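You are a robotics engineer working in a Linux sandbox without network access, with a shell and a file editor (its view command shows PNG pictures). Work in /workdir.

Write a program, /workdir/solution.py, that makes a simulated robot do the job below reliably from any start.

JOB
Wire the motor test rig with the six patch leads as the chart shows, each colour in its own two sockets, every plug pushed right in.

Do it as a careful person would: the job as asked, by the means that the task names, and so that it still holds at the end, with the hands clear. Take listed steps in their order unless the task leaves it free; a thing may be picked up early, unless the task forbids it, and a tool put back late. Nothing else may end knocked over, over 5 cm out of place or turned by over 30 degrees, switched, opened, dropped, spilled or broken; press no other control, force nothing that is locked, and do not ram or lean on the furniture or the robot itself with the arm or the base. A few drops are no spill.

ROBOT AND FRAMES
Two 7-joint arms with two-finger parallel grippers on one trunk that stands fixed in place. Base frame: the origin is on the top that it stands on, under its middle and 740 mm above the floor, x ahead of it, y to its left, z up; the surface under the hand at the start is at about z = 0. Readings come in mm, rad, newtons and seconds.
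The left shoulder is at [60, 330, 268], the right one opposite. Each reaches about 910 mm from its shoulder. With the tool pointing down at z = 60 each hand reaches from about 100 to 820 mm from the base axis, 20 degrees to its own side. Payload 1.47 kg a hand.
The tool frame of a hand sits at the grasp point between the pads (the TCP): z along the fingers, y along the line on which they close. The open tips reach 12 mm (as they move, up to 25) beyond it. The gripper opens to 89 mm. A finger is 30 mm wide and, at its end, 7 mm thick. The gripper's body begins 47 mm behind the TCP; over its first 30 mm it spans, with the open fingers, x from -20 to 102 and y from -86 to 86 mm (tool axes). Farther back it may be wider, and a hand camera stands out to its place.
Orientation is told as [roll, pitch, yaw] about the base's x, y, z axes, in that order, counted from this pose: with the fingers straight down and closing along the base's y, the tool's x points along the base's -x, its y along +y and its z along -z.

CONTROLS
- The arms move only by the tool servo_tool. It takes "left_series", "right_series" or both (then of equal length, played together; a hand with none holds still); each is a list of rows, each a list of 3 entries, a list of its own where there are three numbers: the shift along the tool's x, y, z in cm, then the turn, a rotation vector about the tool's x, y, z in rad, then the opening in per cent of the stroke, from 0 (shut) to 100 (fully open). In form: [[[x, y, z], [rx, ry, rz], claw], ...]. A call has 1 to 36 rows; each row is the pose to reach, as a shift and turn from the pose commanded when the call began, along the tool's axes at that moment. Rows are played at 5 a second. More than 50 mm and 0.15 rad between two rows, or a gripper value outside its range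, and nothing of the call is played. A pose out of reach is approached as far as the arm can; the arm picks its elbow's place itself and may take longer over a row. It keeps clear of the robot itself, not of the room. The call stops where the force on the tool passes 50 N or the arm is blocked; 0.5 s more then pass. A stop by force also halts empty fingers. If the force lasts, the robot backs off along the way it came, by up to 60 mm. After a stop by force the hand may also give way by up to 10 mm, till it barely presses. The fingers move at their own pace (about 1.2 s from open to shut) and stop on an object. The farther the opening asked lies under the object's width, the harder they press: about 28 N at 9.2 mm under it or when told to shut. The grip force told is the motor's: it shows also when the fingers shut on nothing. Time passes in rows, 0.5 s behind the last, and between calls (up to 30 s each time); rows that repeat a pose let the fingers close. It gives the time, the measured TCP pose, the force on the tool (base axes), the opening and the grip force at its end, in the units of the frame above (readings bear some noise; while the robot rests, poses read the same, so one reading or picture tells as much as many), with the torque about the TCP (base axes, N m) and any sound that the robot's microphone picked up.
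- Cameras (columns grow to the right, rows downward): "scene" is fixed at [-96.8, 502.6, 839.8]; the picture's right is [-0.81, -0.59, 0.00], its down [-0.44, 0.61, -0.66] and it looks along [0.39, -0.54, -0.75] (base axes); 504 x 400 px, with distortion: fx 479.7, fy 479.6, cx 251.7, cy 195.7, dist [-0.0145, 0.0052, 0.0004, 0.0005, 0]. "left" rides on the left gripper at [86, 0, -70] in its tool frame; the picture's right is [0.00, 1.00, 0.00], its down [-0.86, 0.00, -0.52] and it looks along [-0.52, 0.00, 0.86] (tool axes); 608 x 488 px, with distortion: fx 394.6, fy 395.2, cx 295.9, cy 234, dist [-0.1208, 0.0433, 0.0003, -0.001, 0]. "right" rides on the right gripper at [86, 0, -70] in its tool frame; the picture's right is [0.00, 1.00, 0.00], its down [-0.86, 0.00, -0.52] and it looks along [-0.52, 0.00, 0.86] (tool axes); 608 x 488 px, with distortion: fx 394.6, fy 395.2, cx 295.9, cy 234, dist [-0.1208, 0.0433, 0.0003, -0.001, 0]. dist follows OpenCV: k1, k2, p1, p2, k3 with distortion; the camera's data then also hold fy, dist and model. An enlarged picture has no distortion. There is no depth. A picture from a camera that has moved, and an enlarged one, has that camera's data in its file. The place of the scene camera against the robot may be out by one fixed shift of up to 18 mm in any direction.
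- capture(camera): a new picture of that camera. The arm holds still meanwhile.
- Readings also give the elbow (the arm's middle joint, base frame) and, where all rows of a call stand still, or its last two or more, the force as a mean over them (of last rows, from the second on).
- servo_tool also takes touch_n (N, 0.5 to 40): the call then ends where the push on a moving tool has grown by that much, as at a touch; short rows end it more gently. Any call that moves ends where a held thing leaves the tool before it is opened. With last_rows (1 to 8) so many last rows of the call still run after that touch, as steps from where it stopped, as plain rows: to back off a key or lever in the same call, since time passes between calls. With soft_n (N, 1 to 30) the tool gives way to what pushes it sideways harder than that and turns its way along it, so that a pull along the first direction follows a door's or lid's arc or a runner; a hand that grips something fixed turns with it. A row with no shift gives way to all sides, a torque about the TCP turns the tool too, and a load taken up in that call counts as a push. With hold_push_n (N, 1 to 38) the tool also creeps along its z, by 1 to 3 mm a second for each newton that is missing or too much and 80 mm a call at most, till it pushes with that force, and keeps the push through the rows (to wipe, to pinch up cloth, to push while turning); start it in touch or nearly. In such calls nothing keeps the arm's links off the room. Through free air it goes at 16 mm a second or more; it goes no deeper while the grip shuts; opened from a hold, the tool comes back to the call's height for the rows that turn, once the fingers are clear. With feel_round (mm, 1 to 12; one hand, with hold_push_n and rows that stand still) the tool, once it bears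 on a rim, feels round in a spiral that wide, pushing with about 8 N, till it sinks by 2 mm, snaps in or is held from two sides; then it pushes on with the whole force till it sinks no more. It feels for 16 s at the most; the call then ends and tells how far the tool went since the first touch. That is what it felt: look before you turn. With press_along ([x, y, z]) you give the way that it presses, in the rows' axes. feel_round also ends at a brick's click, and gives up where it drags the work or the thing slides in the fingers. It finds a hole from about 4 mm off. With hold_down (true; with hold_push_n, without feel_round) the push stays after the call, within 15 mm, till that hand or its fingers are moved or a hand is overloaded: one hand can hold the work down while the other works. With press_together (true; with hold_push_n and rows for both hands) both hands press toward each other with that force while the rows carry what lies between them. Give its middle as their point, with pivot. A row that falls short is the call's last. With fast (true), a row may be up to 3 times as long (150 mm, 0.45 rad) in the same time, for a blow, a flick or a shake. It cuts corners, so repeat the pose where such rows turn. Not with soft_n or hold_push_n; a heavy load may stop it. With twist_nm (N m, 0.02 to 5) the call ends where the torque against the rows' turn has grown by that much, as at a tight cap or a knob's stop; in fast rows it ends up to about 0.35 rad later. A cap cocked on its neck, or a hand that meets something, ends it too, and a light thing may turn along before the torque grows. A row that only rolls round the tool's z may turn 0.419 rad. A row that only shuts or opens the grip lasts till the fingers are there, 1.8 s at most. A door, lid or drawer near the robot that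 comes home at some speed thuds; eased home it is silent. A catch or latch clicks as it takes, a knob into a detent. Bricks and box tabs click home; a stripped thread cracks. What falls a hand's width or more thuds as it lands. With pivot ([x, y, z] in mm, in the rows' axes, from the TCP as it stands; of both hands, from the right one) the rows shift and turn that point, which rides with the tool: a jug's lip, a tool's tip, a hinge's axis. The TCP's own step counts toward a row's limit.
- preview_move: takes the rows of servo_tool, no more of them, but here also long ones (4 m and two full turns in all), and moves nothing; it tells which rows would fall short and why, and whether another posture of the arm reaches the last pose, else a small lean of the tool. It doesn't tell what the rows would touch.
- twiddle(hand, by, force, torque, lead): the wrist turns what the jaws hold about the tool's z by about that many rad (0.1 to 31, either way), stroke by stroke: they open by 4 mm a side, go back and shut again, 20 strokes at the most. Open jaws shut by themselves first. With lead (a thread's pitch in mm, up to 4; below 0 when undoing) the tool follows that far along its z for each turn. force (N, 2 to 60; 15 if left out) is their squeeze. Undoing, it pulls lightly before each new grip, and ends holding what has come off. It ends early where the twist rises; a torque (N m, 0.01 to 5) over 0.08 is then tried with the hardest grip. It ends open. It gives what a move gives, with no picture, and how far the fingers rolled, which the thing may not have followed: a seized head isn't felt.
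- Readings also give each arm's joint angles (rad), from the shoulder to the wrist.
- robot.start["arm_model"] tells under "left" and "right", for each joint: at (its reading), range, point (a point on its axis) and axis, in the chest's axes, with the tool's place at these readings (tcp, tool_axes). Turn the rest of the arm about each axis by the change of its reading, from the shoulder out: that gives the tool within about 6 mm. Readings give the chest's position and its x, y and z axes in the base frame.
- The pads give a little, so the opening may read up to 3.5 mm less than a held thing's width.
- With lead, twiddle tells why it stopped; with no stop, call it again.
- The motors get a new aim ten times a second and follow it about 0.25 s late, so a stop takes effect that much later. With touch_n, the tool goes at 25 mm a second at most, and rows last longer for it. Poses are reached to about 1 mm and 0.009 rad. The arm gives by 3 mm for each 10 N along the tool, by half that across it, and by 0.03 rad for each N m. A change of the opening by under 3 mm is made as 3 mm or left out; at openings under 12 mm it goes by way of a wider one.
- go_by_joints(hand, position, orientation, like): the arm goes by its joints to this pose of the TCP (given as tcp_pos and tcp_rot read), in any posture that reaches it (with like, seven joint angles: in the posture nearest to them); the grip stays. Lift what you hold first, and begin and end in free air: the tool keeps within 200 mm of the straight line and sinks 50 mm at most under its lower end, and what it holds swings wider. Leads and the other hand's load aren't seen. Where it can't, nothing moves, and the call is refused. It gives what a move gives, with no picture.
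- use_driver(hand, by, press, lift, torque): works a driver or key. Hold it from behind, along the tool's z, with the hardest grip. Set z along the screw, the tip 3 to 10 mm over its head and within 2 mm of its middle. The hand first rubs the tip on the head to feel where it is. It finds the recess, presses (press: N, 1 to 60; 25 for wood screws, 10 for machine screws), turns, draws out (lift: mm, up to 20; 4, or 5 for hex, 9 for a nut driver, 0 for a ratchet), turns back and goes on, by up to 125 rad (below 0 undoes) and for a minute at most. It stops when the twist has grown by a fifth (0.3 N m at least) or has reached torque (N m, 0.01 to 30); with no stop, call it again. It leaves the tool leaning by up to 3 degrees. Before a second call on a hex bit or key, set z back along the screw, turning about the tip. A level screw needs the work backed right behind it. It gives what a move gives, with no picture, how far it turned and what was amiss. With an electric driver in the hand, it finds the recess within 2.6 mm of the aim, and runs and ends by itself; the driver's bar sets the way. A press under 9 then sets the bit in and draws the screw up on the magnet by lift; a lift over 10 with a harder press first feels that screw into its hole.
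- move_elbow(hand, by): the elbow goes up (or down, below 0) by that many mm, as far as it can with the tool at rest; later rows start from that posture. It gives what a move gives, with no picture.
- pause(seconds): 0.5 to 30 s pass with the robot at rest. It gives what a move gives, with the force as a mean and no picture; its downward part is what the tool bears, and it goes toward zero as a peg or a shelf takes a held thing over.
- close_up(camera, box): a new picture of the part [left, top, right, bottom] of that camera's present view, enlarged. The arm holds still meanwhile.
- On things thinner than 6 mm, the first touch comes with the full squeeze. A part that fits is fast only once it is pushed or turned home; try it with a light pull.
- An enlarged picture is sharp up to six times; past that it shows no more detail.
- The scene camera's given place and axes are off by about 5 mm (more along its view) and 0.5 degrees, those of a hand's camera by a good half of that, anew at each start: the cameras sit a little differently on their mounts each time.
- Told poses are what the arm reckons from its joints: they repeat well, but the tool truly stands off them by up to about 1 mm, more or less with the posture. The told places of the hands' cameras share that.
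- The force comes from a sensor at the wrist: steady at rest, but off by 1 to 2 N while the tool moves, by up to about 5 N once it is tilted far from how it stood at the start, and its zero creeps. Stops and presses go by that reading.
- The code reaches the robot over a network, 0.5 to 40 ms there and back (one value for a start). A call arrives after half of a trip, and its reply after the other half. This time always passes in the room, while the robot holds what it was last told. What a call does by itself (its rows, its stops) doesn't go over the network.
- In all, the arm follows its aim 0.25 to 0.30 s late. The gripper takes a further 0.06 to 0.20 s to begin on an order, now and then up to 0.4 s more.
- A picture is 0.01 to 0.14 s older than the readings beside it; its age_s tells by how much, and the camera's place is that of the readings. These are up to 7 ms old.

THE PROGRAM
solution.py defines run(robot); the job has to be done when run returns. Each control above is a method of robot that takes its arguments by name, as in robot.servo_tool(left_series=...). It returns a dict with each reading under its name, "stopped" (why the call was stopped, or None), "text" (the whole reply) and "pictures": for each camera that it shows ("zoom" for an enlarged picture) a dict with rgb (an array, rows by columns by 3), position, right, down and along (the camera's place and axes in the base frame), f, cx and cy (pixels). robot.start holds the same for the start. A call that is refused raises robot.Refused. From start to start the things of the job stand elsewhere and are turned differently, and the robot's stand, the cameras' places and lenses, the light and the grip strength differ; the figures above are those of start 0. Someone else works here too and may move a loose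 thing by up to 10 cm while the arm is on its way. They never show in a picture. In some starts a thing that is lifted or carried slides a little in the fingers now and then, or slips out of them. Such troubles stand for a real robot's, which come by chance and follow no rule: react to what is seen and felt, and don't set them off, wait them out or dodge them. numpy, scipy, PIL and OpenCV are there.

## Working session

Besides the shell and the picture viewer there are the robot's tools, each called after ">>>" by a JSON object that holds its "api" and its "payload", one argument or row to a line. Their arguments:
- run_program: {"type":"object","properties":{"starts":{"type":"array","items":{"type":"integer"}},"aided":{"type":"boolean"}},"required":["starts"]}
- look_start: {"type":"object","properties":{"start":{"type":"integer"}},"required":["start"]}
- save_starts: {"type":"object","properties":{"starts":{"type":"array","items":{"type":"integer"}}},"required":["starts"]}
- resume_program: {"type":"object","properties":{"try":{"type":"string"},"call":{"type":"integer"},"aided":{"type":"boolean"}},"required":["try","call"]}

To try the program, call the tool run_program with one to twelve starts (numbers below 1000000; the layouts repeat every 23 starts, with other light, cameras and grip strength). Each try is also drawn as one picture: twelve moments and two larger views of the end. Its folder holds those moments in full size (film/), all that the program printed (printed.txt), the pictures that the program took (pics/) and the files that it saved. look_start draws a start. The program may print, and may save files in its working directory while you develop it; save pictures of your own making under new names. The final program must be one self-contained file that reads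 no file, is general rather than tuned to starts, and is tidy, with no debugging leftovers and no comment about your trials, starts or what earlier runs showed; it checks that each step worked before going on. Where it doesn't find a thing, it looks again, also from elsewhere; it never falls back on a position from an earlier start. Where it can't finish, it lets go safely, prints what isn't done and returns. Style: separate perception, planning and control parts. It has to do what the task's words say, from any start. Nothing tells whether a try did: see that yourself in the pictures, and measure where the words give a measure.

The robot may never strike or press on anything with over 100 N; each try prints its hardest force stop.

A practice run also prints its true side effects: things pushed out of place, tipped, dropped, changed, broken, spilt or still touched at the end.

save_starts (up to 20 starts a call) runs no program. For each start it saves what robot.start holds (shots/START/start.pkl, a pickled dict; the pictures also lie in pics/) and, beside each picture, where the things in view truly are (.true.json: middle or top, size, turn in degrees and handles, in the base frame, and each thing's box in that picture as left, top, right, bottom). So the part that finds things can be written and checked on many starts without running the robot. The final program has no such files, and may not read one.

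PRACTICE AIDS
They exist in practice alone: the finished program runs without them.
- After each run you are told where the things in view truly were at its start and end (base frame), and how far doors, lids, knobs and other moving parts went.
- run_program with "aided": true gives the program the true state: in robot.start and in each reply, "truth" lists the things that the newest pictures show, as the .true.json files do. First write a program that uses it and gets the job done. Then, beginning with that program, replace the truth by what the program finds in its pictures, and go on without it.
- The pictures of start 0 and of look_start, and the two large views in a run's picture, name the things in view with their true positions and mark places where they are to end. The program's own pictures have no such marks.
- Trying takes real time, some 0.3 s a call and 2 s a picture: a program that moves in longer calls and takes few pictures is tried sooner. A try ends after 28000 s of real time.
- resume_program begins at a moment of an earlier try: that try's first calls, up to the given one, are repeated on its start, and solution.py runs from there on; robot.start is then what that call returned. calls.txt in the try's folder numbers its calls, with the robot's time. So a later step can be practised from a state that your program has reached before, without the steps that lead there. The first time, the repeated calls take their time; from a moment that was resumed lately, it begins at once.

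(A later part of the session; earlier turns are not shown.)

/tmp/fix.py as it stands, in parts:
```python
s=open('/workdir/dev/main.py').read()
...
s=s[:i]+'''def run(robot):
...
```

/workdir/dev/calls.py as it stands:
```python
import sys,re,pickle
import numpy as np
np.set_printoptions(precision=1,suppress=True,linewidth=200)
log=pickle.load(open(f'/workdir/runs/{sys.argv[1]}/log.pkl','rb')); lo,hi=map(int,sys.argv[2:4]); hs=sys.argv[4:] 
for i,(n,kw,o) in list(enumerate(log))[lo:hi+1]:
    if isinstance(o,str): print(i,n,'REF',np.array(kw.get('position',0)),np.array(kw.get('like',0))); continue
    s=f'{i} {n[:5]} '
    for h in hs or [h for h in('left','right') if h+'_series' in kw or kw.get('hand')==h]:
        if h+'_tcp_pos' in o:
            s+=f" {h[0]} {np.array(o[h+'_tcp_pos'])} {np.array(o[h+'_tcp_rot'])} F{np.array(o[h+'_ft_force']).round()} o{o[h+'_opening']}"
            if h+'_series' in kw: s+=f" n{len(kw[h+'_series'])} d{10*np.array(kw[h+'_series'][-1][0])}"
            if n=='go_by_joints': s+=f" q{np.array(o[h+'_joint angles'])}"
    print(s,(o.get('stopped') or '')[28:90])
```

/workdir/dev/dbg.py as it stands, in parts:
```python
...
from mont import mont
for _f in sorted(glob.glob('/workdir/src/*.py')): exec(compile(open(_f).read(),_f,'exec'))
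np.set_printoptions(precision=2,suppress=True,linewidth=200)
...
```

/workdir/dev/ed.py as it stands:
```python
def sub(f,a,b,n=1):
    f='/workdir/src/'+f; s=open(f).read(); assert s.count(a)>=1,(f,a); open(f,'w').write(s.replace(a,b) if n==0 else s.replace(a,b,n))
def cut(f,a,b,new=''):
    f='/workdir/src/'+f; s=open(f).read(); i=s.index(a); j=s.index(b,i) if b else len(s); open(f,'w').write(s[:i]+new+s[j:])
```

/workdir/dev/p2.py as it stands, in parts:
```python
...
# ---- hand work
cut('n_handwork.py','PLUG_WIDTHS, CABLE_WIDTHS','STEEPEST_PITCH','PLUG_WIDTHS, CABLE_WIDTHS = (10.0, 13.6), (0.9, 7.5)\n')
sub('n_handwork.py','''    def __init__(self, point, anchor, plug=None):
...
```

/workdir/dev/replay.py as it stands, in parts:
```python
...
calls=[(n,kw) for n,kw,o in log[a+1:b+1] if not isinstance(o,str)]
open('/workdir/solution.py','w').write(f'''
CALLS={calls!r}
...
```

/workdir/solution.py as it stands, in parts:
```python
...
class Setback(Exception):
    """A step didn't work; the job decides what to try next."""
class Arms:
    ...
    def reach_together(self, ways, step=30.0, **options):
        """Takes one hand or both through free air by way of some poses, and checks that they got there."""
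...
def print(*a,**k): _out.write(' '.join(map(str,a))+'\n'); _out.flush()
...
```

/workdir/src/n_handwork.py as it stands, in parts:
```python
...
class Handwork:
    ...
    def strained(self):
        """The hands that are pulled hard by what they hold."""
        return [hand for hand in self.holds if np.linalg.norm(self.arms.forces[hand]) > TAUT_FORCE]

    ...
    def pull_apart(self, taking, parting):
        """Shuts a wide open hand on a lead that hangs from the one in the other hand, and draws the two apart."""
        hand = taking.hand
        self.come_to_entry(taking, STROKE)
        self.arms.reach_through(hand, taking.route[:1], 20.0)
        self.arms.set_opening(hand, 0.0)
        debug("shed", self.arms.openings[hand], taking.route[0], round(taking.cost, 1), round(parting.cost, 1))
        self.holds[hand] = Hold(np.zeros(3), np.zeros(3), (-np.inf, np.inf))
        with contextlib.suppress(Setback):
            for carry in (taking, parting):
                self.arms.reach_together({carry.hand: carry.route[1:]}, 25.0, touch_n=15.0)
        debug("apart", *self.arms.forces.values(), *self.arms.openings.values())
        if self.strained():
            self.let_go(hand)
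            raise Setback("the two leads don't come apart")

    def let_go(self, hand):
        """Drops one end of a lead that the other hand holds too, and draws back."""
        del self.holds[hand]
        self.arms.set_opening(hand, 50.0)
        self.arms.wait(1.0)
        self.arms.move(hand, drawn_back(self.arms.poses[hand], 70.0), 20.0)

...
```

>>> {"api": "run_program", "payload": {
  "starts": [49,72,95,118],
  "aided": true
}}

```text
start 49: the program ran to its end; ended at 1702 s after 1043 calls; force stops 0; side effects: none; picture: runs/039_start49/film.png
truly, at the start (base frame, mm): red patch lead middle [330.0, 279.0, 24.0]; red banana plug middle [230.0, 283.0, 24.0], turned 0.0 degrees; red banana plug middle [430.0, 283.0, 24.0], turned 180.0 degrees; black patch lead middle [390.0, 198.0, 19.0]; black banana plug middle [315.0, 212.0, 26.0], turned 85.0 degrees; black banana plug middle [475.0, 162.0, 6.0], turned 145.0 degrees; white patch lead middle [268.0, 225.0, 29.0]; white banana plug middle [180.0, 235.0, 10.0], turned 102.0 degrees; white banana plug middle [368.0, 217.0, 27.0], turned 177.0 degrees; yellow patch lead middle [253.0, -355.0, 24.0]; yellow banana plug middle [161.0, -328.0, 8.0], turned -68.0 degrees; yellow banana plug middle [351.0, -348.0, 26.0], turned -163.0 degrees; blue patch lead middle [297.0, -365.0, 27.0]; blue banana plug middle [247.0, -395.0, 26.0], turned -150.0 degrees; blue banana plug middle [347.0, -335.0, 35.0], turned 7.0 degrees; green patch lead middle [436.0, -401.0, 21.0]
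truly, at the end (base frame, mm): red patch lead middle [412.0, 35.0, 49.0]; red banana plug middle [384.0, -12.0, 46.0], turned 15.0 degrees; red banana plug middle [354.0, 85.0, 46.0], turned -60.0 degrees; black patch lead middle [276.0, 37.0, 66.0]; black banana plug middle [245.0, -10.0, 46.0], turned 136.0 degrees; black banana plug middle [304.0, 85.0, 46.0], turned -64.0 degrees; white patch lead middle [221.0, 16.0, 61.0]; white banana plug middle [245.0, -62.0, 46.0], turned 139.0 degrees; white banana plug middle [248.0, 89.0, 46.0], turned -177.0 degrees; yellow patch lead middle [339.0, -60.0, 53.0]; yellow banana plug middle [381.0, -113.0, 46.0], turned 77.0 degrees; yellow banana plug middle [302.0, -15.0, 46.0], turned -22.0 degrees; blue patch lead middle [259.0, -149.0, 63.0]; blue banana plug middle [300.0, -121.0, 46.0], turned -63.0 degrees; blue banana plug middle [249.0, -216.0, 46.0], turned 136.0 degrees; green patch lead middle [306.0, -163.0, 47.0]
END 12 checked 12 sim 1702 real 2725 cpu 386

start 72: the program ran to its end; ended at 2318 s after 1383 calls; force stops 1, the hardest at 50 N; side effects: none; picture: runs/039_start72/film.png
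truly, at the start (base frame, mm): red patch lead middle [330.0, 279.0, 24.0]; red banana plug middle [430.0, 283.0, 24.0], turned 180.0 degrees; black patch lead middle [390.0, 198.0, 19.0]; black banana plug middle [315.0, 212.0, 26.0], turned 85.0 degrees; black banana plug middle [475.0, 162.0, 6.0], turned 145.0 degrees; white patch lead middle [268.0, 225.0, 29.0]; white banana plug middle [368.0, 217.0, 27.0], turned 177.0 degrees; yellow patch lead middle [253.0, -355.0, 24.0]; yellow banana plug middle [161.0, -328.0, 8.0], turned -68.0 degrees; yellow banana plug middle [351.0, -348.0, 26.0], turned -163.0 degrees; blue patch lead middle [297.0, -365.0, 27.0]; blue banana plug middle [247.0, -395.0, 26.0], turned -150.0 degrees; blue banana plug middle [347.0, -335.0, 35.0], turned 7.0 degrees; green patch lead middle [436.0, -401.0, 21.0]; green banana plug middle [341.0, -428.0, 26.0], turned 18.0 degrees; green banana plug middle [531.0, -408.0, 21.0], turned 171.0 degrees
truly, at the end (base frame, mm): red patch lead middle [412.0, 35.0, 49.0]; red banana plug middle [384.0, -12.0, 46.0], turned 15.0 degrees; red banana plug middle [354.0, 86.0, 46.0], turned -60.0 degrees; black patch lead middle [274.0, 38.0, 65.0]; black banana plug middle [245.0, -10.0, 46.0], turned 137.0 degrees; black banana plug middle [303.0, 85.0, 46.0], turned -70.0 degrees; white patch lead middle [224.0, 5.0, 54.0]; white banana plug middle [250.0, 86.0, 46.0], turned -120.0 degrees; white banana plug middle [244.0, -65.0, 46.0], turned 171.0 degrees; yellow patch lead middle [319.0, -77.0, 46.0]; yellow banana plug middle [377.0, -119.0, 46.0], turned -151.0 degrees; yellow banana plug middle [297.0, -17.0, 46.0], turned -103.0 degrees; blue patch lead middle [270.0, -190.0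, 56.0]; blue banana plug middle [301.0, -120.0, 46.0], turned -46.0 degrees; blue banana plug middle [255.0, -222.0, 46.0], turned -46.0 degrees; green patch lead middle [306.0, -163.0, 47.0]
END 12 checked 12 sim 2318 real 3609 cpu 526

start 95: the program ran to its end; ended at 1573 s after 959 calls; force stops 0; side effects: none; picture: runs/039_start95/film.png
truly, at the start (base frame, mm): red patch lead middle [330.0, 279.0, 24.0]; red banana plug middle [430.0, 283.0, 24.0], turned 180.0 degrees; black patch lead middle [390.0, 198.0, 19.0]; black banana plug middle [315.0, 212.0, 26.0], turned 85.0 degrees; black banana plug middle [475.0, 162.0, 6.0], turned 145.0 degrees; white patch lead middle [268.0, 225.0, 29.0]; white banana plug middle [368.0, 217.0, 27.0], turned 177.0 degrees; yellow patch lead middle [253.0, -355.0, 24.0]; yellow banana plug middle [161.0, -328.0, 8.0], turned -68.0 degrees; yellow banana plug middle [351.0, -348.0, 26.0], turned -163.0 degrees; blue patch lead middle [297.0, -365.0, 27.0]; blue banana plug middle [247.0, -395.0, 26.0], turned -150.0 degrees; blue banana plug middle [347.0, -335.0, 35.0], turned 7.0 degrees; green patch lead middle [436.0, -401.0, 21.0]; green banana plug middle [341.0, -428.0, 26.0], turned 18.0 degrees; green banana plug middle [531.0, -408.0, 21.0], turned 171.0 degrees
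truly, at the end (base frame, mm): red patch lead middle [412.0, 35.0, 49.0]; red banana plug middle [384.0, -12.0, 46.0], turned 15.0 degrees; red banana plug middle [354.0, 85.0, 46.0], turned -60.0 degrees; black patch lead middle [263.0, 33.0, 57.0]; black banana plug middle [245.0, -10.0, 46.0], turned 136.0 degrees; black banana plug middle [298.0, 89.0, 46.0], turned 176.0 degrees; white patch lead middle [226.0, 4.0, 59.0]; white banana plug middle [244.0, -66.0, 46.0], turned -172.0 degrees; white banana plug middle [248.0, 88.0, 46.0], turned -163.0 degrees; yellow patch lead middle [338.0, -63.0, 52.0]; yellow banana plug middle [381.0, -113.0, 46.0], turned 77.0 degrees; yellow banana plug middle [301.0, -15.0, 46.0], turned -29.0 degrees; blue patch lead middle [287.0, -192.0, 64.0]; blue banana plug middle [300.0, -121.0, 46.0], turned -59.0 degrees; blue banana plug middle [255.0, -221.0, 46.0], turned -31.0 degrees; green patch lead middle [306.0, -168.0, 48.0]
END 12 checked 12 sim 1573 real 2529 cpu 310

start 118: the program ran to its end; ended at 1582 s after 958 calls; force stops 1, the hardest at 50 N; side effects: none; picture: runs/039_start118/film.png
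truly, at the start (base frame, mm): red patch lead middle [330.0, 279.0, 24.0]; red banana plug middle [430.0, 283.0, 24.0], turned 180.0 degrees; black patch lead middle [390.0, 198.0, 19.0]; black banana plug middle [315.0, 212.0, 26.0], turned 85.0 degrees; black banana plug middle [475.0, 162.0, 6.0], turned 145.0 degrees; white patch lead middle [268.0, 225.0, 29.0]; white banana plug middle [368.0, 217.0, 27.0], turned 177.0 degrees; yellow patch lead middle [253.0, -355.0, 24.0]; yellow banana plug middle [161.0, -328.0, 8.0], turned -68.0 degrees; yellow banana plug middle [351.0, -348.0, 26.0], turned -163.0 degrees; blue patch lead middle [297.0, -365.0, 27.0]; blue banana plug middle [247.0, -395.0, 26.0], turned -150.0 degrees; blue banana plug middle [347.0, -335.0, 35.0], turned 7.0 degrees; green patch lead middle [436.0, -401.0, 21.0]; green banana plug middle [341.0, -428.0, 26.0], turned 18.0 degrees; green banana plug middle [531.0, -408.0, 21.0], turned 171.0 degrees
truly, at the end (base frame, mm): red patch lead middle [407.0, 42.0, 59.0]; red banana plug middle [382.0, -10.0, 46.0], turned 59.0 degrees; red banana plug middle [354.0, 86.0, 46.0], turned -58.0 degrees; black patch lead middle [279.0, 40.0, 67.0]; black banana plug middle [246.0, -10.0, 46.0], turned 120.0 degrees; black banana plug middle [304.0, 86.0, 46.0], turned -60.0 degrees; white patch lead middle [222.0, 17.0, 60.0]; white banana plug middle [245.0, -62.0, 46.0], turned 135.0 degrees; white banana plug middle [248.0, 89.0, 46.0], turned -180.0 degrees; yellow patch lead middle [340.0, -62.0, 52.0]; yellow banana plug middle [381.0, -113.0, 46.0], turned 76.0 degrees; yellow banana plug middle [302.0, -15.0, 46.0], turned -21.0 degrees; blue patch lead middle [288.0, -190.0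, 64.0]; blue banana plug middle [299.0, -121.0, 46.0], turned -73.0 degrees; blue banana plug middle [255.0, -221.0, 46.0], turned -26.0 degrees; green patch lead middle [306.0, -167.0, 48.0]
END 12 checked 12 sim 1582 real 2558 cpu 344
```

```bash
cd /workdir; for s in 49 72 95 118; do echo == $s; grep  "passenger\|shed\|apart\|lift\|Setback\|SEATED" runs/039_start$s/dbg.txt | cut -c1-130 | grep -v "SEATED" ; done
```

```text
== 49
[91 205s] lift red left plug 0.6 [437.96 282.43  50.77  -0.    -0.    -3.14] 
Setback: the right arm has no way to get there
[238 429s] lift green right plug 4.6 [ 330.81 -412.18   49.06    0.     -0.5    -1.26] 
[370 626s] lift blue right plug 2.7 [ 337.77 -338.7    64.47   -0.18   -0.14    1.9 ] 
[394 667s] passenger yellow 339 -80.0 -10.0 True 
[398 694s] shed 38.9 [391.16  -8.83 270.65   0.    -1.4   -1.57] 0.1 0.0 
[400 713s] apart [ 0.  -0.7  0.1] [ 0.4 -0.1  0.1] 38.9 11.5 
Setback: the pin didn't go into the socket
Setback: the pin didn't go into the socket
[592 1039s] lift yellow left plug 2.3 [324.78 251.81  51.62   0.15  -0.69  -2.94] 
[721 1227s] lift black left plug 2.5 [490.49 175.95  28.56  -0.    -0.78  -2.18] 
[839 1402s] lift white left plug 3.8 [373.45 208.96  48.3    0.    -0.59   1.57] 
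== 72
[91 180s] lift red left plug 0.8 [431.38 282.85  52.63   0.    -0.    -3.14] 
[232 401s] lift green right plug 4.5 [ 331.24 -411.91   49.05   -0.     -0.5    -1.26] 
[351 583s] lift blue right plug 2.6 [ 337.95 -338.53   64.49   -0.18   -0.14    1.89] 
[375 624s] passenger yellow 395 -80.0 -10.0 True 
[379 647s] shed 11.7 [406.53 -42.32 272.29   0.    -1.4   -1.57] 0.2 0.0 
[380 651s] apart [-0.3 -1.  -0.7] [-0.1  0.  -0.2] 11.7 12.0 
[399 678s] passenger yellow 556 -70.0 15.0 True 
[403 707s] shed 11.7 [319.57 -12.57 228.09  -0.    -1.4   -1.83] 0.3 0.0 
[405 726s] apart [-0.4 -1.  -1. ] [-0.5  0.  -0.1] 11.7 12.0 
Setback: the pin didn't go into the socket
Setback: there is no plug in PLUS
[496 899s] passenger white 200 -25.0 30.0 True 
[500 914s] shed 0.0 [355.81  19.33 253.12   0.     1.4   -1.57] 0.5 0.8 
[502 932s] apart [-0.8 -1.5 -0.2] [-0.6  0.   0.2] 11.7 0.0 
[633 1131s] lift yellow left pinch 2.6 [292.25 252.1   47.9    0.25   0.     2.09] 
Setback: the yellow plug is not home in POWER
[780 1391s] lift yellow right plug 0.4 [294.3  -18.55  79.66  -0.01  -0.    -2.26] 
Setback: the yellow plug is not home in POWER
[843 1470s] lift yellow right plug 0.3 [294.67 -10.39  79.11   0.02  -0.01   2.68] 
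[871 1508s] lift yellow right plug 0.3 [ 378.12 -123.62   72.07    0.01   -0.     -1.81] 
[1006 1716s] lift black left plug 2.6 [490.57 176.72  28.48  -0.    -0.79  -2.19] 
[1188 2031s] lift white right plug 4.1 [373.48 210.61  49.45   0.    -0.47   1.57] 
== 95
[89 181s] lift red left plug 0.6 [429.77 283.19  50.67  -0.    -0.01   3.14] 
[229 396s] lift green right plug 4.4 [ 334.03 -411.09   50.11   -0.15   -0.63   -1.17] 
[353 581s] lift blue right plug 2.9 [ 338.44 -339.14   64.51   -0.18   -0.14    1.89] 
[377 624s] passenger yellow 375 -80.0 -10.0 True 
[381 649s] shed 39.0 [395.29 -14.6  268.92   0.    -1.4   -1.57] 0.1 0.0 
[383 668s] apart [-0.3  0.6 -0.4] [-0.3  0.1 -0.7] 39.0 11.5 
[517 880s] lift yellow left plug 3.4 [321.78 261.94  51.56   0.15  -0.7   -2.97] 
[639 1074s] lift white left plug 3.5 [378.31 202.46  53.18   0.29  -0.49   1.35] 
[758 1257s] lift black left plug 2.0 [490.45 176.73  28.48  -0.    -0.79  -2.18] 
== 118
[90 184s] lift red left plug 0.6 [438.26 282.61  53.09   0.01  -0.     3.14] 
[227 394s] lift green right plug 4.4 [ 333.71 -410.44   50.12   -0.15   -0.62   -1.17] 
[348 574s] lift blue right plug 3.1 [ 337.89 -338.55   64.52   -0.18   -0.14    1.89] 
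[372 617s] passenger yellow 327 -80.0 -10.0 True 
[376 646s] shed 38.9 [389.68  -9.86 271.55   0.    -1.4   -1.57] 0.1 0.0 
[378 664s] apart [ 0.2  0.  -0.2] [ 0.1  0.2 -0.3] 38.9 11.6 
[513 898s] lift yellow left plug 1.6 [333.61 248.59  52.24   0.15  -0.67  -2.98] 
[636 1097s] lift black left plug 2.6 [490.97 176.23  28.49   0.    -0.79  -2.19] 
[757 1282s] lift white left plug 3.8 [373.34 206.94  48.24   0.    -0.59   1.54] 
```

View /workdir/runs/039_start49/film.png

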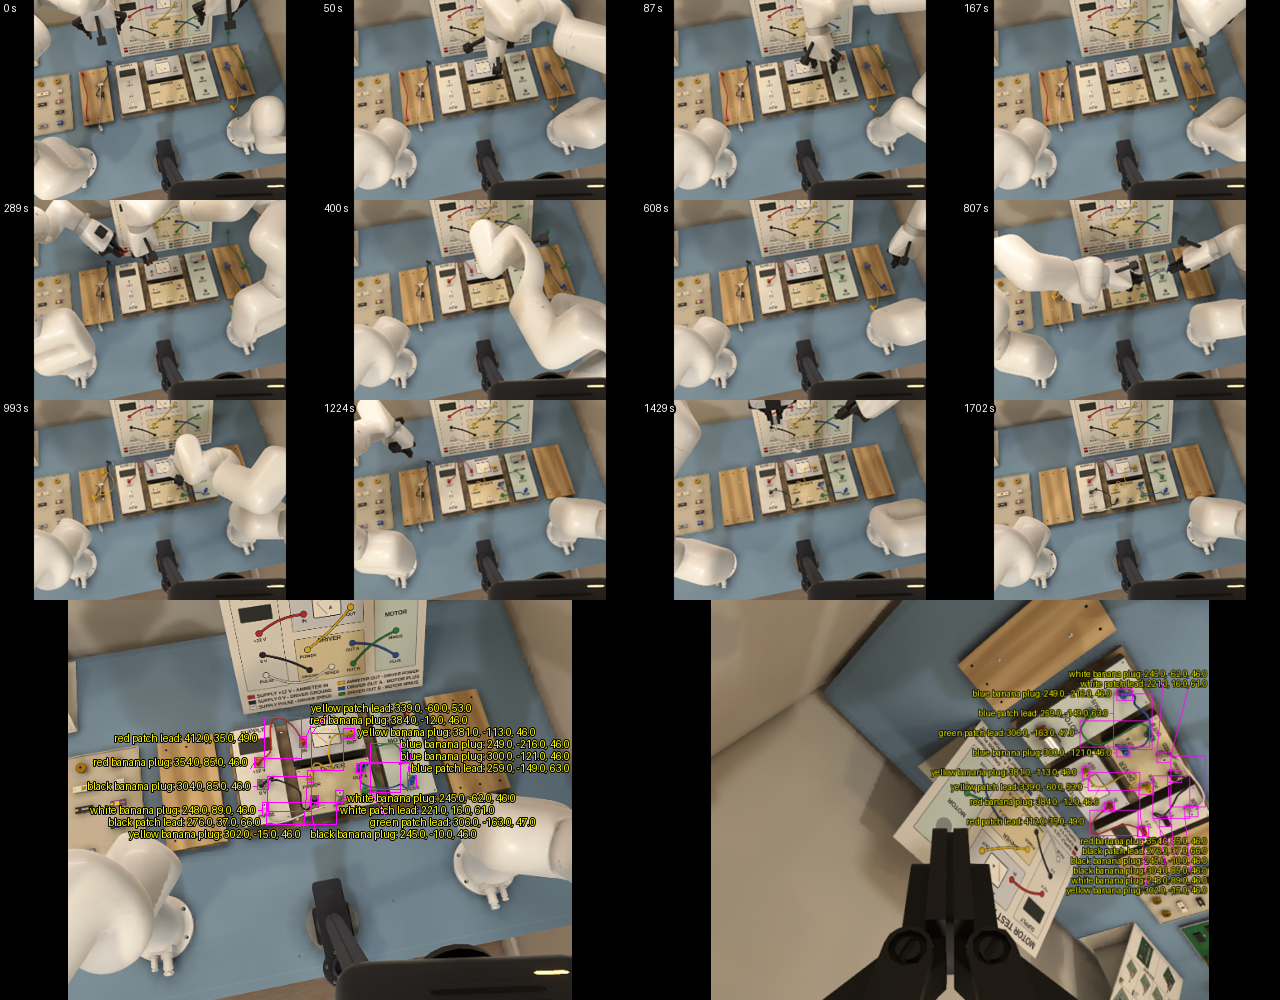

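```bash
cd /workdir; python3 dev/calls.py 039_start72 377 384 | cut -c1-260; python3 dev/show.py 039_start72 405 500 | cut -c1-170;  python3 dev/show.py 039_start49 400 590 | cut -c1-170 | grep -v slow
```

```text
377 servo  l [407.   85.7 294.3] [-0.  -1.4 -1.6] F[-0. -0. -1.] o88.4 n1 d[0. 0. 0.] 
378 servo  l [406.6 -42.8 273.4] [ 0.  -1.4 -1.6] F[-0. -1. -1.] o88.4 n7 d[ -0.4   0.1 129.8] 
379 servo  l [407.2 -42.3 273.1] [ 0.  -1.4 -1.6] F[-0. -1. -1.] o11.7 n1 d[0. 0. 0.] 
380 servo  l [406.5  51.1 274.1] [-0.  -1.4 -1.6] F[-0. -1. -1.] o11.7 n18 d[   9.2    0.9 -216.5] : the force on the tool changed by as much as was asked; the c
381 servo  l [407.6  49.7 244.7] [-0.  -1.4 -1.6] F[-0. -1. -0.] o11.7 n22 d[106.8   0.2  22.8] : the force on the tool changed by as much as was asked; the c
382 servo  l [406.7  50.1 244.6] [-0.  -1.4 -1.6] F[-0. -0. -1.] o17.9 n1 d[0. 0. 0.] 
383 go_by  l [246.5 564.8 565. ] [ 0.1  0.1 -1.5] F[-0. -1. -1.] o17.9 q[-0.8 -0.5 -0.   1.5 -0.   1.9  0.7] 
384 servo  r [392.6 -39.5 483.3] [-0.  0. -2.] F[-0. -0.  0.] o12.0 n7 d[ -1.5 -11.9   4.5] 
; apart [-0.4 -1. -1.] [-0.5 0. -0.1] 11 12
432/764s hanging blue [15 -6. -158] d016 t63 b55 s0.72; catch 0.2  slant 0 [-1. -0. -0.]; nearer [-0.7 3.7 -0.6] 2 d017 t62 b55 s0.64; sh 11; descent 2.2 16 7; dep -0.0; 
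456/827s Setback: the pin didn't go into the socket; descent 2.8 10 1; dep -0.8; feel 8.6 [-0.76 2.21] [-0.9 -2.8 9.3]; stood 12; IN blue PLUS; press -4.0
477/875s Setback: there is no plug in PLUS
496/899s hanging blue [-2. 22 -131] d018 t109 b43 s0.71; passenger white 200 -25 30 True; shed 0.0 [355 19 253 0. 1.4 -1.57] 0.5 0.8
; apart [0. -0.7 0.1] [0.4 -0.1 0.1] 38 11
427/752s hanging blue [-8. -18 -124] d016 t50 b-20 s0.70; catch 1.6  slant 55 [0.5 -0.5 0.7]; nearer [-0.8 -0.1 0.1] 2 d017 t51 b-20 s0.75; sh 12; descent 1.6 7 1; dep 5.
453/806s Setback: the pin didn't go into the socket; descent 3.3 9 1; dep -0.8; feel 3.8 [-1.63 2.22] [1.3 -0.2 7.8]; stood 3.6
467/843s Setback: the pin didn't go into the socket
490/878s hanging blue [31 1. -118] d018 t62 b54 s0.71; catch 0.4  slant 20 [0.9 0. 0.3]; nearer [-0.4 0.3 -1.3] 1 d019 t62 b54 s0.78; sh 11; descent 0.8 12 1; dep 7.2; st
583/1024s search black 151,229 .70 -2,273 .54 | white 41,277 .74 -145,300 .68 | yellow -15,309 .73 101,257 .69 [white>black, yellow>black, yellow>white, black>white, blac
```

```bash
cd /workdir/dev; cat > e1.py <<'EOF'
from ed import *
cut('n_handwork.py','''        with contextlib.suppress(Setback):
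            for carry in (taking, parting):''','''    def let_go(self, hand):''','''        for carry in (taking, parting):
            for first in range(1, len(carry.route), 3):
                with contextlib.suppress(Setback):
                    self.arms.reach_together({carry.hand: carry.route[first:first + 3]}, 25.0, touch_n=15.0)
                if self.strained():
                    self.let_go(hand)
                    raise Setback("the two leads don't come apart")

''')
EOF
python3 e1.py; rm e1.py; cat > final.py <<'EOF'
import glob,re,sys,ast,collections
text=''.join(open(f).read() for f in sorted(glob.glob('/workdir/src/*.py')))
text=''.join(l for l in text.splitlines(True) if not re.match(r'\s*debug\(',l))
text=re.sub(r'\n+(# ={70}\n# [A-Z])',r'\n\n\n\1',text).rstrip()+'\n'
out=sys.argv[1] if len(sys.argv)>1 else '/workdir/solution.py'
open(out,'w').write(text); tree=ast.parse(text); assert 'debug' not in text
words=collections.Counter(re.findall(r'[A-Za-z_]\w*',re.sub(r'""".*?"""|#[^\n]*','',text,flags=re.S)))
defined=set()
for n in ast.walk(tree):
    if isinstance(n,(ast.FunctionDef,ast.ClassDef)): defined.add(n.name)
    if isinstance(n,ast.Attribute) and isinstance(n.ctx,ast.Store): defined.add(n.attr)
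    if isinstance(n,ast.Name) and isinstance(n.ctx,ast.Store) and n.id.isupper(): defined.add(n.id)
    if isinstance(n,ast.alias): defined.add(n.asname or n.name)
print('unused:',[d for d in sorted(defined) if words[d]<2])
loads={n.attr for n in ast.walk(tree) if isinstance(n,ast.Attribute) and isinstance(n.ctx,ast.Load)}
print('attrs never read:',sorted({n.attr for n in ast.walk(tree) if isinstance(n,ast.Attribute) and isinstance(n.ctx,ast.Store)}-loads))
import builtins
top={n.id for s in tree.body for n in ast.walk(s) if not isinstance(s,(ast.FunctionDef,ast.ClassDef)) and isinstance(n,ast.Name) and isinstance(n.ctx,ast.Store)}|{s.name for s in tree.body if isinstance(s,(ast.FunctionDef,ast.ClassDef))}|{(n.asname or n.name) for n in ast.walk(tree) if isinstance(n,ast.alias)}|set(dir(builtins))
fs=[s for s in tree.body if isinstance(s,ast.FunctionDef)]+[f for c in tree.body if isinstance(c,ast.ClassDef) for f in c.body if isinstance(f,ast.FunctionDef)]
for f in fs:
    st={n.id for n in ast.walk(f) if isinstance(n,ast.Name) and isinstance(n.ctx,ast.Store)}|{a.arg for a in ast.walk(f) if isinstance(a,ast.arg)}|{n.name for n in ast.walk(f) if isinstance(n,(ast.FunctionDef,ast.ExceptHandler)) and n is not f and n.name}
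    ld={n.id for n in ast.walk(f) if isinstance(n,ast.Name) and isinstance(n.ctx,ast.Load)}
    if u:=st-ld-{'_','self','cls'}: print('unused in',f.name,u)
    if u:=ld-st-top: print('UNDEFINED in',f.name,u)
L=[len(l) for l in text.splitlines()]
print(len(L),'lines; over 120:',sum(x>120 for x in L),'over 130:',sum(x>130 for x in L),'max',max(L))
EOF
python3 final.py /tmp/final.py; cat ../src/a_head.py ../src/c_rig.py
```

```text
unused: ['RING_RADIUS', 'TABLE_EDGE_X', 'on_plane', 'run']
attrs never read: ['end', 'yaw']
unused in blobs {'view'}
unused in telling {'points'}
unused in __init__ {'bend'}
3235 lines; over 120: 55 over 130: 5 max 138
import contextlib
import copy
import functools
import itertools

import cv2
import numpy as np
from scipy import ndimage
from scipy.optimize import least_squares, minimize
from scipy.spatial import cKDTree
from scipy.spatial.transform import Rotation

# ======================================================================
# Geometry helpers
# ======================================================================

HANDS = ("left", "right")
UP = np.array([0.0, 0.0, 1.0])
TOOL_DOWN = np.diag([-1.0, 1.0, -1.0])


def other_hand(hand):
    return HANDS[hand == "left"]


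def unit(v):
    v = np.asarray(v, float)
    return v / (np.linalg.norm(v, axis=-1, keepdims=True) + 1e-12)


def turn(rotvec):
    return Rotation.from_rotvec(np.reshape(rotvec, (-1, 3))).as_matrix().reshape(np.shape(rotvec) + (3,))


def turn_between(a, b):
    """Rotation vector, in the axes of frame a, that takes frame a to frame b."""
    return Rotation.from_matrix(a.swapaxes(-1, -2) @ b).as_rotvec()


def frames_of(poses):
    """Tool frames of poses; a pose is x, y, z, roll, pitch, yaw."""
    angles = np.asarray(poses, float)[..., 3:]
    return Rotation.from_euler("xyz", angles.reshape(-1, 3)).as_matrix().reshape(angles.shape + (3,)) @ TOOL_DOWN


def pose_of(position, frame):
    angles = Rotation.from_matrix((frame @ TOOL_DOWN).reshape(-1, 3, 3)).as_euler("xyz")
    return np.concatenate([position, angles.reshape(np.shape(position))], -1)


def lean_and_twist(poses):
    """How the tool is turned from upright: by a twist about the vertical, and then by a lean, a rotation vector."""
    frames = frames_of(poses)
    leans = unit(np.cross(-UP, frames[..., 2])) * np.arccos(np.clip(-frames[..., 2, 2:], -1, 1))
    return leans, heading((turn(-leans) @ frames @ TOOL_DOWN)[..., 0])


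def carried(poses, points):
    """Where points that are given in the tool's axes are at each pose."""
    return np.asarray(points, float) @ frames_of(poses).swapaxes(-1, -2) + np.asarray(poses)[..., None, :3]


def motion(before, after):
    """The turn and the shift that take what rides with the tool from one pose to another."""
    spin = frames_of(after) @ frames_of(before).T
    return spin, after[:3] - spin @ before[:3]


def moved_poses(poses, spin, shift):
    return pose_of(poses[..., :3] @ spin.T + shift, spin @ frames_of(poses))


def pose_with(point, place, angles):
    """The pose of these angles that brings a point of the tool to a place."""
    place, angles = np.broadcast_arrays(np.asarray(place, float), np.asarray(angles, float))
    return np.concatenate([place - frames_of(np.concatenate([place, angles], -1)) @ point, angles], -1)


def shifted(pose, shift):
    return pose + np.concatenate([shift, np.zeros_like(shift)], -1)


def raised(pose, height):
    return shifted(pose, np.asarray(height, float)[..., None] * UP)


def drawn_back(pose, distance):
    return shifted(pose, -np.asarray(distance, float)[..., None] * frames_of(pose)[..., 2])


def straight_route(start, goal, step, least=1):
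    """At least so many evenly spaced poses after `start` up to `goal`, along a straight line and the shortest turn."""
    frame = frames_of(start)
    shift, spin = goal[:3] - start[:3], turn_between(frame, frames_of(goal))
    count = int(np.ceil(max(np.linalg.norm(shift) / step, np.linalg.norm(spin) / 0.12, least)))
    shares = np.arange(1, count + 1)[:, None] / count
    return pose_of(start[:3] + shares * shift, frame @ turn(shares * spin))


def heading(v):
    return np.arctan2(v[..., 1], v[..., 0])


def level(angle):
    return np.stack([np.cos(angle), np.sin(angle), 0.0 * angle], -1)


def wrap(angle):
    return (angle + np.pi) % (2 * np.pi) - np.pi


def lifted(xy, z):
    xy = np.asarray(xy, float)[..., :2]
    return np.concatenate([xy, np.broadcast_to(np.asarray(z, float)[..., None], xy.shape[:-1] + (1,))], -1)


def grid(*ticks):
    """All combinations of the ticks, one to a row."""
    return np.stack(np.meshgrid(*ticks, indexing="ij"), -1).reshape(-1, len(ticks)).astype(float)


def sample(image, uv):
    """Bilinear values of an image at pixel places of any shape."""
    flat = np.asarray(uv, np.float32).reshape(-1, 2)
    width = 1024
    padded = np.zeros((-(-len(flat) // width) * width, 2), np.float32)
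    padded[:len(flat)] = flat
    out = cv2.remap(image, padded.reshape(-1, width, 2), None, cv2.INTER_LINEAR, borderMode=cv2.BORDER_REPLICATE)
    return out.reshape((-1,) + image.shape[2:])[:len(flat)].reshape(np.shape(uv)[:-1] + image.shape[2:])


def corner_distance(a, b, c):
    """Signed distance from a solid, given the signed distances from three of its faces."""
    outside = np.sqrt(np.maximum(a, 0) ** 2 + np.maximum(b, 0) ** 2 + np.maximum(c, 0) ** 2)
    return outside + np.minimum(np.maximum(np.maximum(a, b), c), 0)

# ======================================================================
# Perception: the rig's place, and what the arms and their cameras are off by
# ======================================================================

def plan_view(view, low, high, z, px_per_mm):
    """The picture redrawn on a level plane (rows along x, columns along y), and where it shows anything."""
    xs, ys = (np.arange(low[i], high[i], 1 / px_per_mm) for i in range(2))
    points = lifted(np.stack(np.meshgrid(xs, ys, indexing="ij"), -1), z)
    uv = view.project(points)
    ahead = unit(points - view.position) @ view.axes[:, 2] > 0.6
    return sample(view.rgb, uv), view.contains(uv, 1) & ahead


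def sigmoid(x):
    return 1 / (1 + np.exp(-np.clip(x, -30, 30)))


def locate_rig(views):
    """The rig's rough place, from the pattern of bench, wood and panels; and its lead over any other place."""
    low, high, scale = np.array([-100.0, -1000.0]), np.array([800.0, 900.0]), 0.25
    evidence = {z: 0.0 for z in (0.0, RACK_Z, PANEL_Z)}
    for view in views:
        log = np.log(view.rgb.reshape(-1, 3) + 8.0)
        brightest = log[log.sum(1) >= np.percentile(log.sum(1), 92)]
        neutral = np.median(brightest[:, 2] - brightest[:, 0])
        for z in evidence:
            rgb, shown = plan_view(view, low, high, z, scale)
            log = np.log(rgb + 8.0)
            blueness = log[..., 2] - log[..., 0] - neutral
            bench, wood = sigmoid((blueness - 0.25) / 0.05), sigmoid((-blueness - 0.42) / 0.05)
            evidence[z] = evidence[z] + np.dstack([bench, wood]) * shown[..., None]

    cells = np.stack(np.meshgrid(np.arange(-180, 181, 1 / scale), np.arange(-420, 421, 1 / scale), indexing="ij"), -1)
    results = []
    for yaw in np.radians(np.arange(-12, 13, 3)):
        local = cells @ turn(yaw * UP)[:2, :2]
        panels, racks = (np.any([within(b, local) for b in blocks], 0) for blocks in (MODULES, RACKS))
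        bench = ~(racks | within(BOARD, local)) & (local[..., 0] < 160) & (np.abs(local[..., 1]) < 400)
        weights = {0.0: bench[..., None] * [0.5, -0.5], RACK_Z: racks[..., None] * [-1.0, 1.0],
                   PANEL_Z: panels[..., None] * [-1.0, -0.5]}
        total = sum(cv2.filter2D(evidence[z].astype(np.float32)[..., k], -1, weights[z][..., k].astype(np.float32),
                                 borderType=cv2.BORDER_CONSTANT) for z in evidence for k in range(2))
        results.append((yaw, total))
    yaw, total = max(results, key=lambda r: r[1].max())
    peak = np.array(np.unravel_index(total.argmax(), total.shape))
    far = np.linalg.norm(np.moveaxis(np.indices(total.shape), 0, -1) - peak, axis=-1) > 60 * scale
    return Rig(*(low + peak / scale), yaw), total.max() / max(total[far].max(), 1.0)


def ring_kernel(inner, outer, px_per_mm):
    half = int(np.ceil(outer * px_per_mm)) + 1
    radius = np.hypot(*np.mgrid[-half:half + 1, -half:half + 1])
    kernel = np.clip(outer * px_per_mm - radius + 0.5, 0, 1) * np.clip(radius - inner * px_per_mm + 0.5, 0, 1)
    return (kernel / kernel.sum()).astype(np.float32)


def ring_likeness(rgb, px_per_mm):
    """How well each place of a plan view matches a socket: a dark ring on the panel, with a dark hole."""
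    log = np.log(rgb.mean(-1).astype(np.float32) + 20)
    panel, ring = (ring_kernel(*radii, px_per_mm) for radii in ((8.0, 9.5), (6.2, 7.4)))
    sectors = []
    for angle in np.arange(6) * np.pi / 3:
        means = []
        for kernel in (panel, ring):
            half = len(kernel) // 2
            rows, columns = np.mgrid[-half:half + 1, -half:half + 1]
            part = kernel * np.maximum(np.cos(np.arctan2(columns, rows) - angle), 0) ** 4
            means.append(cv2.filter2D(log, -1, (part / part.sum()).astype(np.float32)))
        sectors.append(means[0] - means[1])
    metal, hole = (cv2.filter2D(log, -1, ring_kernel(*radii, px_per_mm)) for radii in ((3.2, 5.2), (-1, 2.0)))
    return np.min(sectors, 0) + 0.3 * np.clip(metal - hole, -0.5, 0.5)


def sight_sockets(view, rig):
    """The pixel places of the empty sockets that the view shows, by socket number."""
    scale, search = 2.0, 30
    low = rig.origin[:2] - [150, 230]
    rgb, shown = plan_view(view, low, low + [300, 460], PANEL_Z, scale)
    likeness = ring_likeness(rgb, scale) * ndimage.binary_erosion(shown, iterations=int(10 * scale))
    spread = cv2.GaussianBlur(cv2.dilate(np.clip(likeness, 0, 0.3), np.ones((7, 7), np.uint8)), (0, 0), 2)
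    reach = int(search * scale)

    def pattern(yaw):
        places = Rig(*rig.place[:2], rig.place[2] + yaw).to_base(SOCKET_POINTS)[:, :2]
        cells = np.round((places - low) * scale).astype(int)
        total = sum(spread[r - reach:r + reach + 1, c - reach:c + reach + 1] for r, c in cells)
        return total.max(), cells + np.unravel_index(total.argmax(), total.shape) - reach

    _, cells = max((pattern(yaw) for yaw in np.radians(np.arange(-5, 6))), key=lambda p: p[0])
    sightings = {}
    for number, cell in enumerate(cells):
        window = likeness[cell[0] - 8:cell[0] + 9, cell[1] - 8:cell[1] + 9]
        if window.shape == (17, 17) and window.max() > 0.2:
            peak = ndimage.center_of_mass(np.maximum(window - 0.6 * window.max(), 0))
            sightings[number] = view.project(lifted(low + (cell - 8 + peak) / scale, PANEL_Z))
    return sightings


class Calibration:
    """What an arm's readings are off by: its camera's shift and turn on the mount, and its joints' offsets."""

    SPREAD = np.array([3.0] * 3 + [0.004] * 3 + [0.003] * 7)

    def __init__(self, kinematics, errors=np.zeros(13)):
        self.kinematics, self.errors = kinematics, errors

    def _true(self, position, axes, joints):
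        tcp, tool, _, _ = self.kinematics.forward(np.array([joints, joints + self.errors[6:]]))
        twist = tool[1] @ tool[0].T
        return tcp[1] + twist @ (position - tcp[0]), twist @ axes

    def pose(self, told, joints):
        return pose_of(*self._true(told[:3], frames_of(told), joints))

    def view(self, picture, joints):
        position, axes = self._true(*told_place(picture), joints)
        return View(picture, (position + axes @ self.errors[:3], axes @ turn(self.errors[3:6])))


def calibrate(looks, rig, kinematics):
    """The rig's place, both arms' calibrations and the misfit in pixels, from (hand, joints, picture, sightings)."""
    spread = np.tile(Calibration.SPREAD, 2)

    def unpack(values):
        errors = values[3:].reshape(2, -1)
        return Rig(*values[:3]), {hand: Calibration(kinematics[hand], e) for hand, e in zip(HANDS, errors)}

    def misfit(values):
        trial, calibrations = unpack(values)
        sockets = trial.to_base(SOCKET_POINTS)
        gaps = [calibrations[hand].view(picture, joints).project(sockets[list(seen)]) - list(seen.values())
                for hand, joints, picture, seen in looks]
        return np.r_[np.concatenate(gaps).ravel() / 0.35, values[3:] / spread]

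    fit = least_squares(misfit, np.r_[rig.place, 0 * spread], loss="soft_l1", x_scale=np.r_[3, 3, 0.01, spread])
    return *unpack(fit.x), 0.35 * float(np.percentile(np.abs(fit.fun[:-len(spread)]), 80))
```

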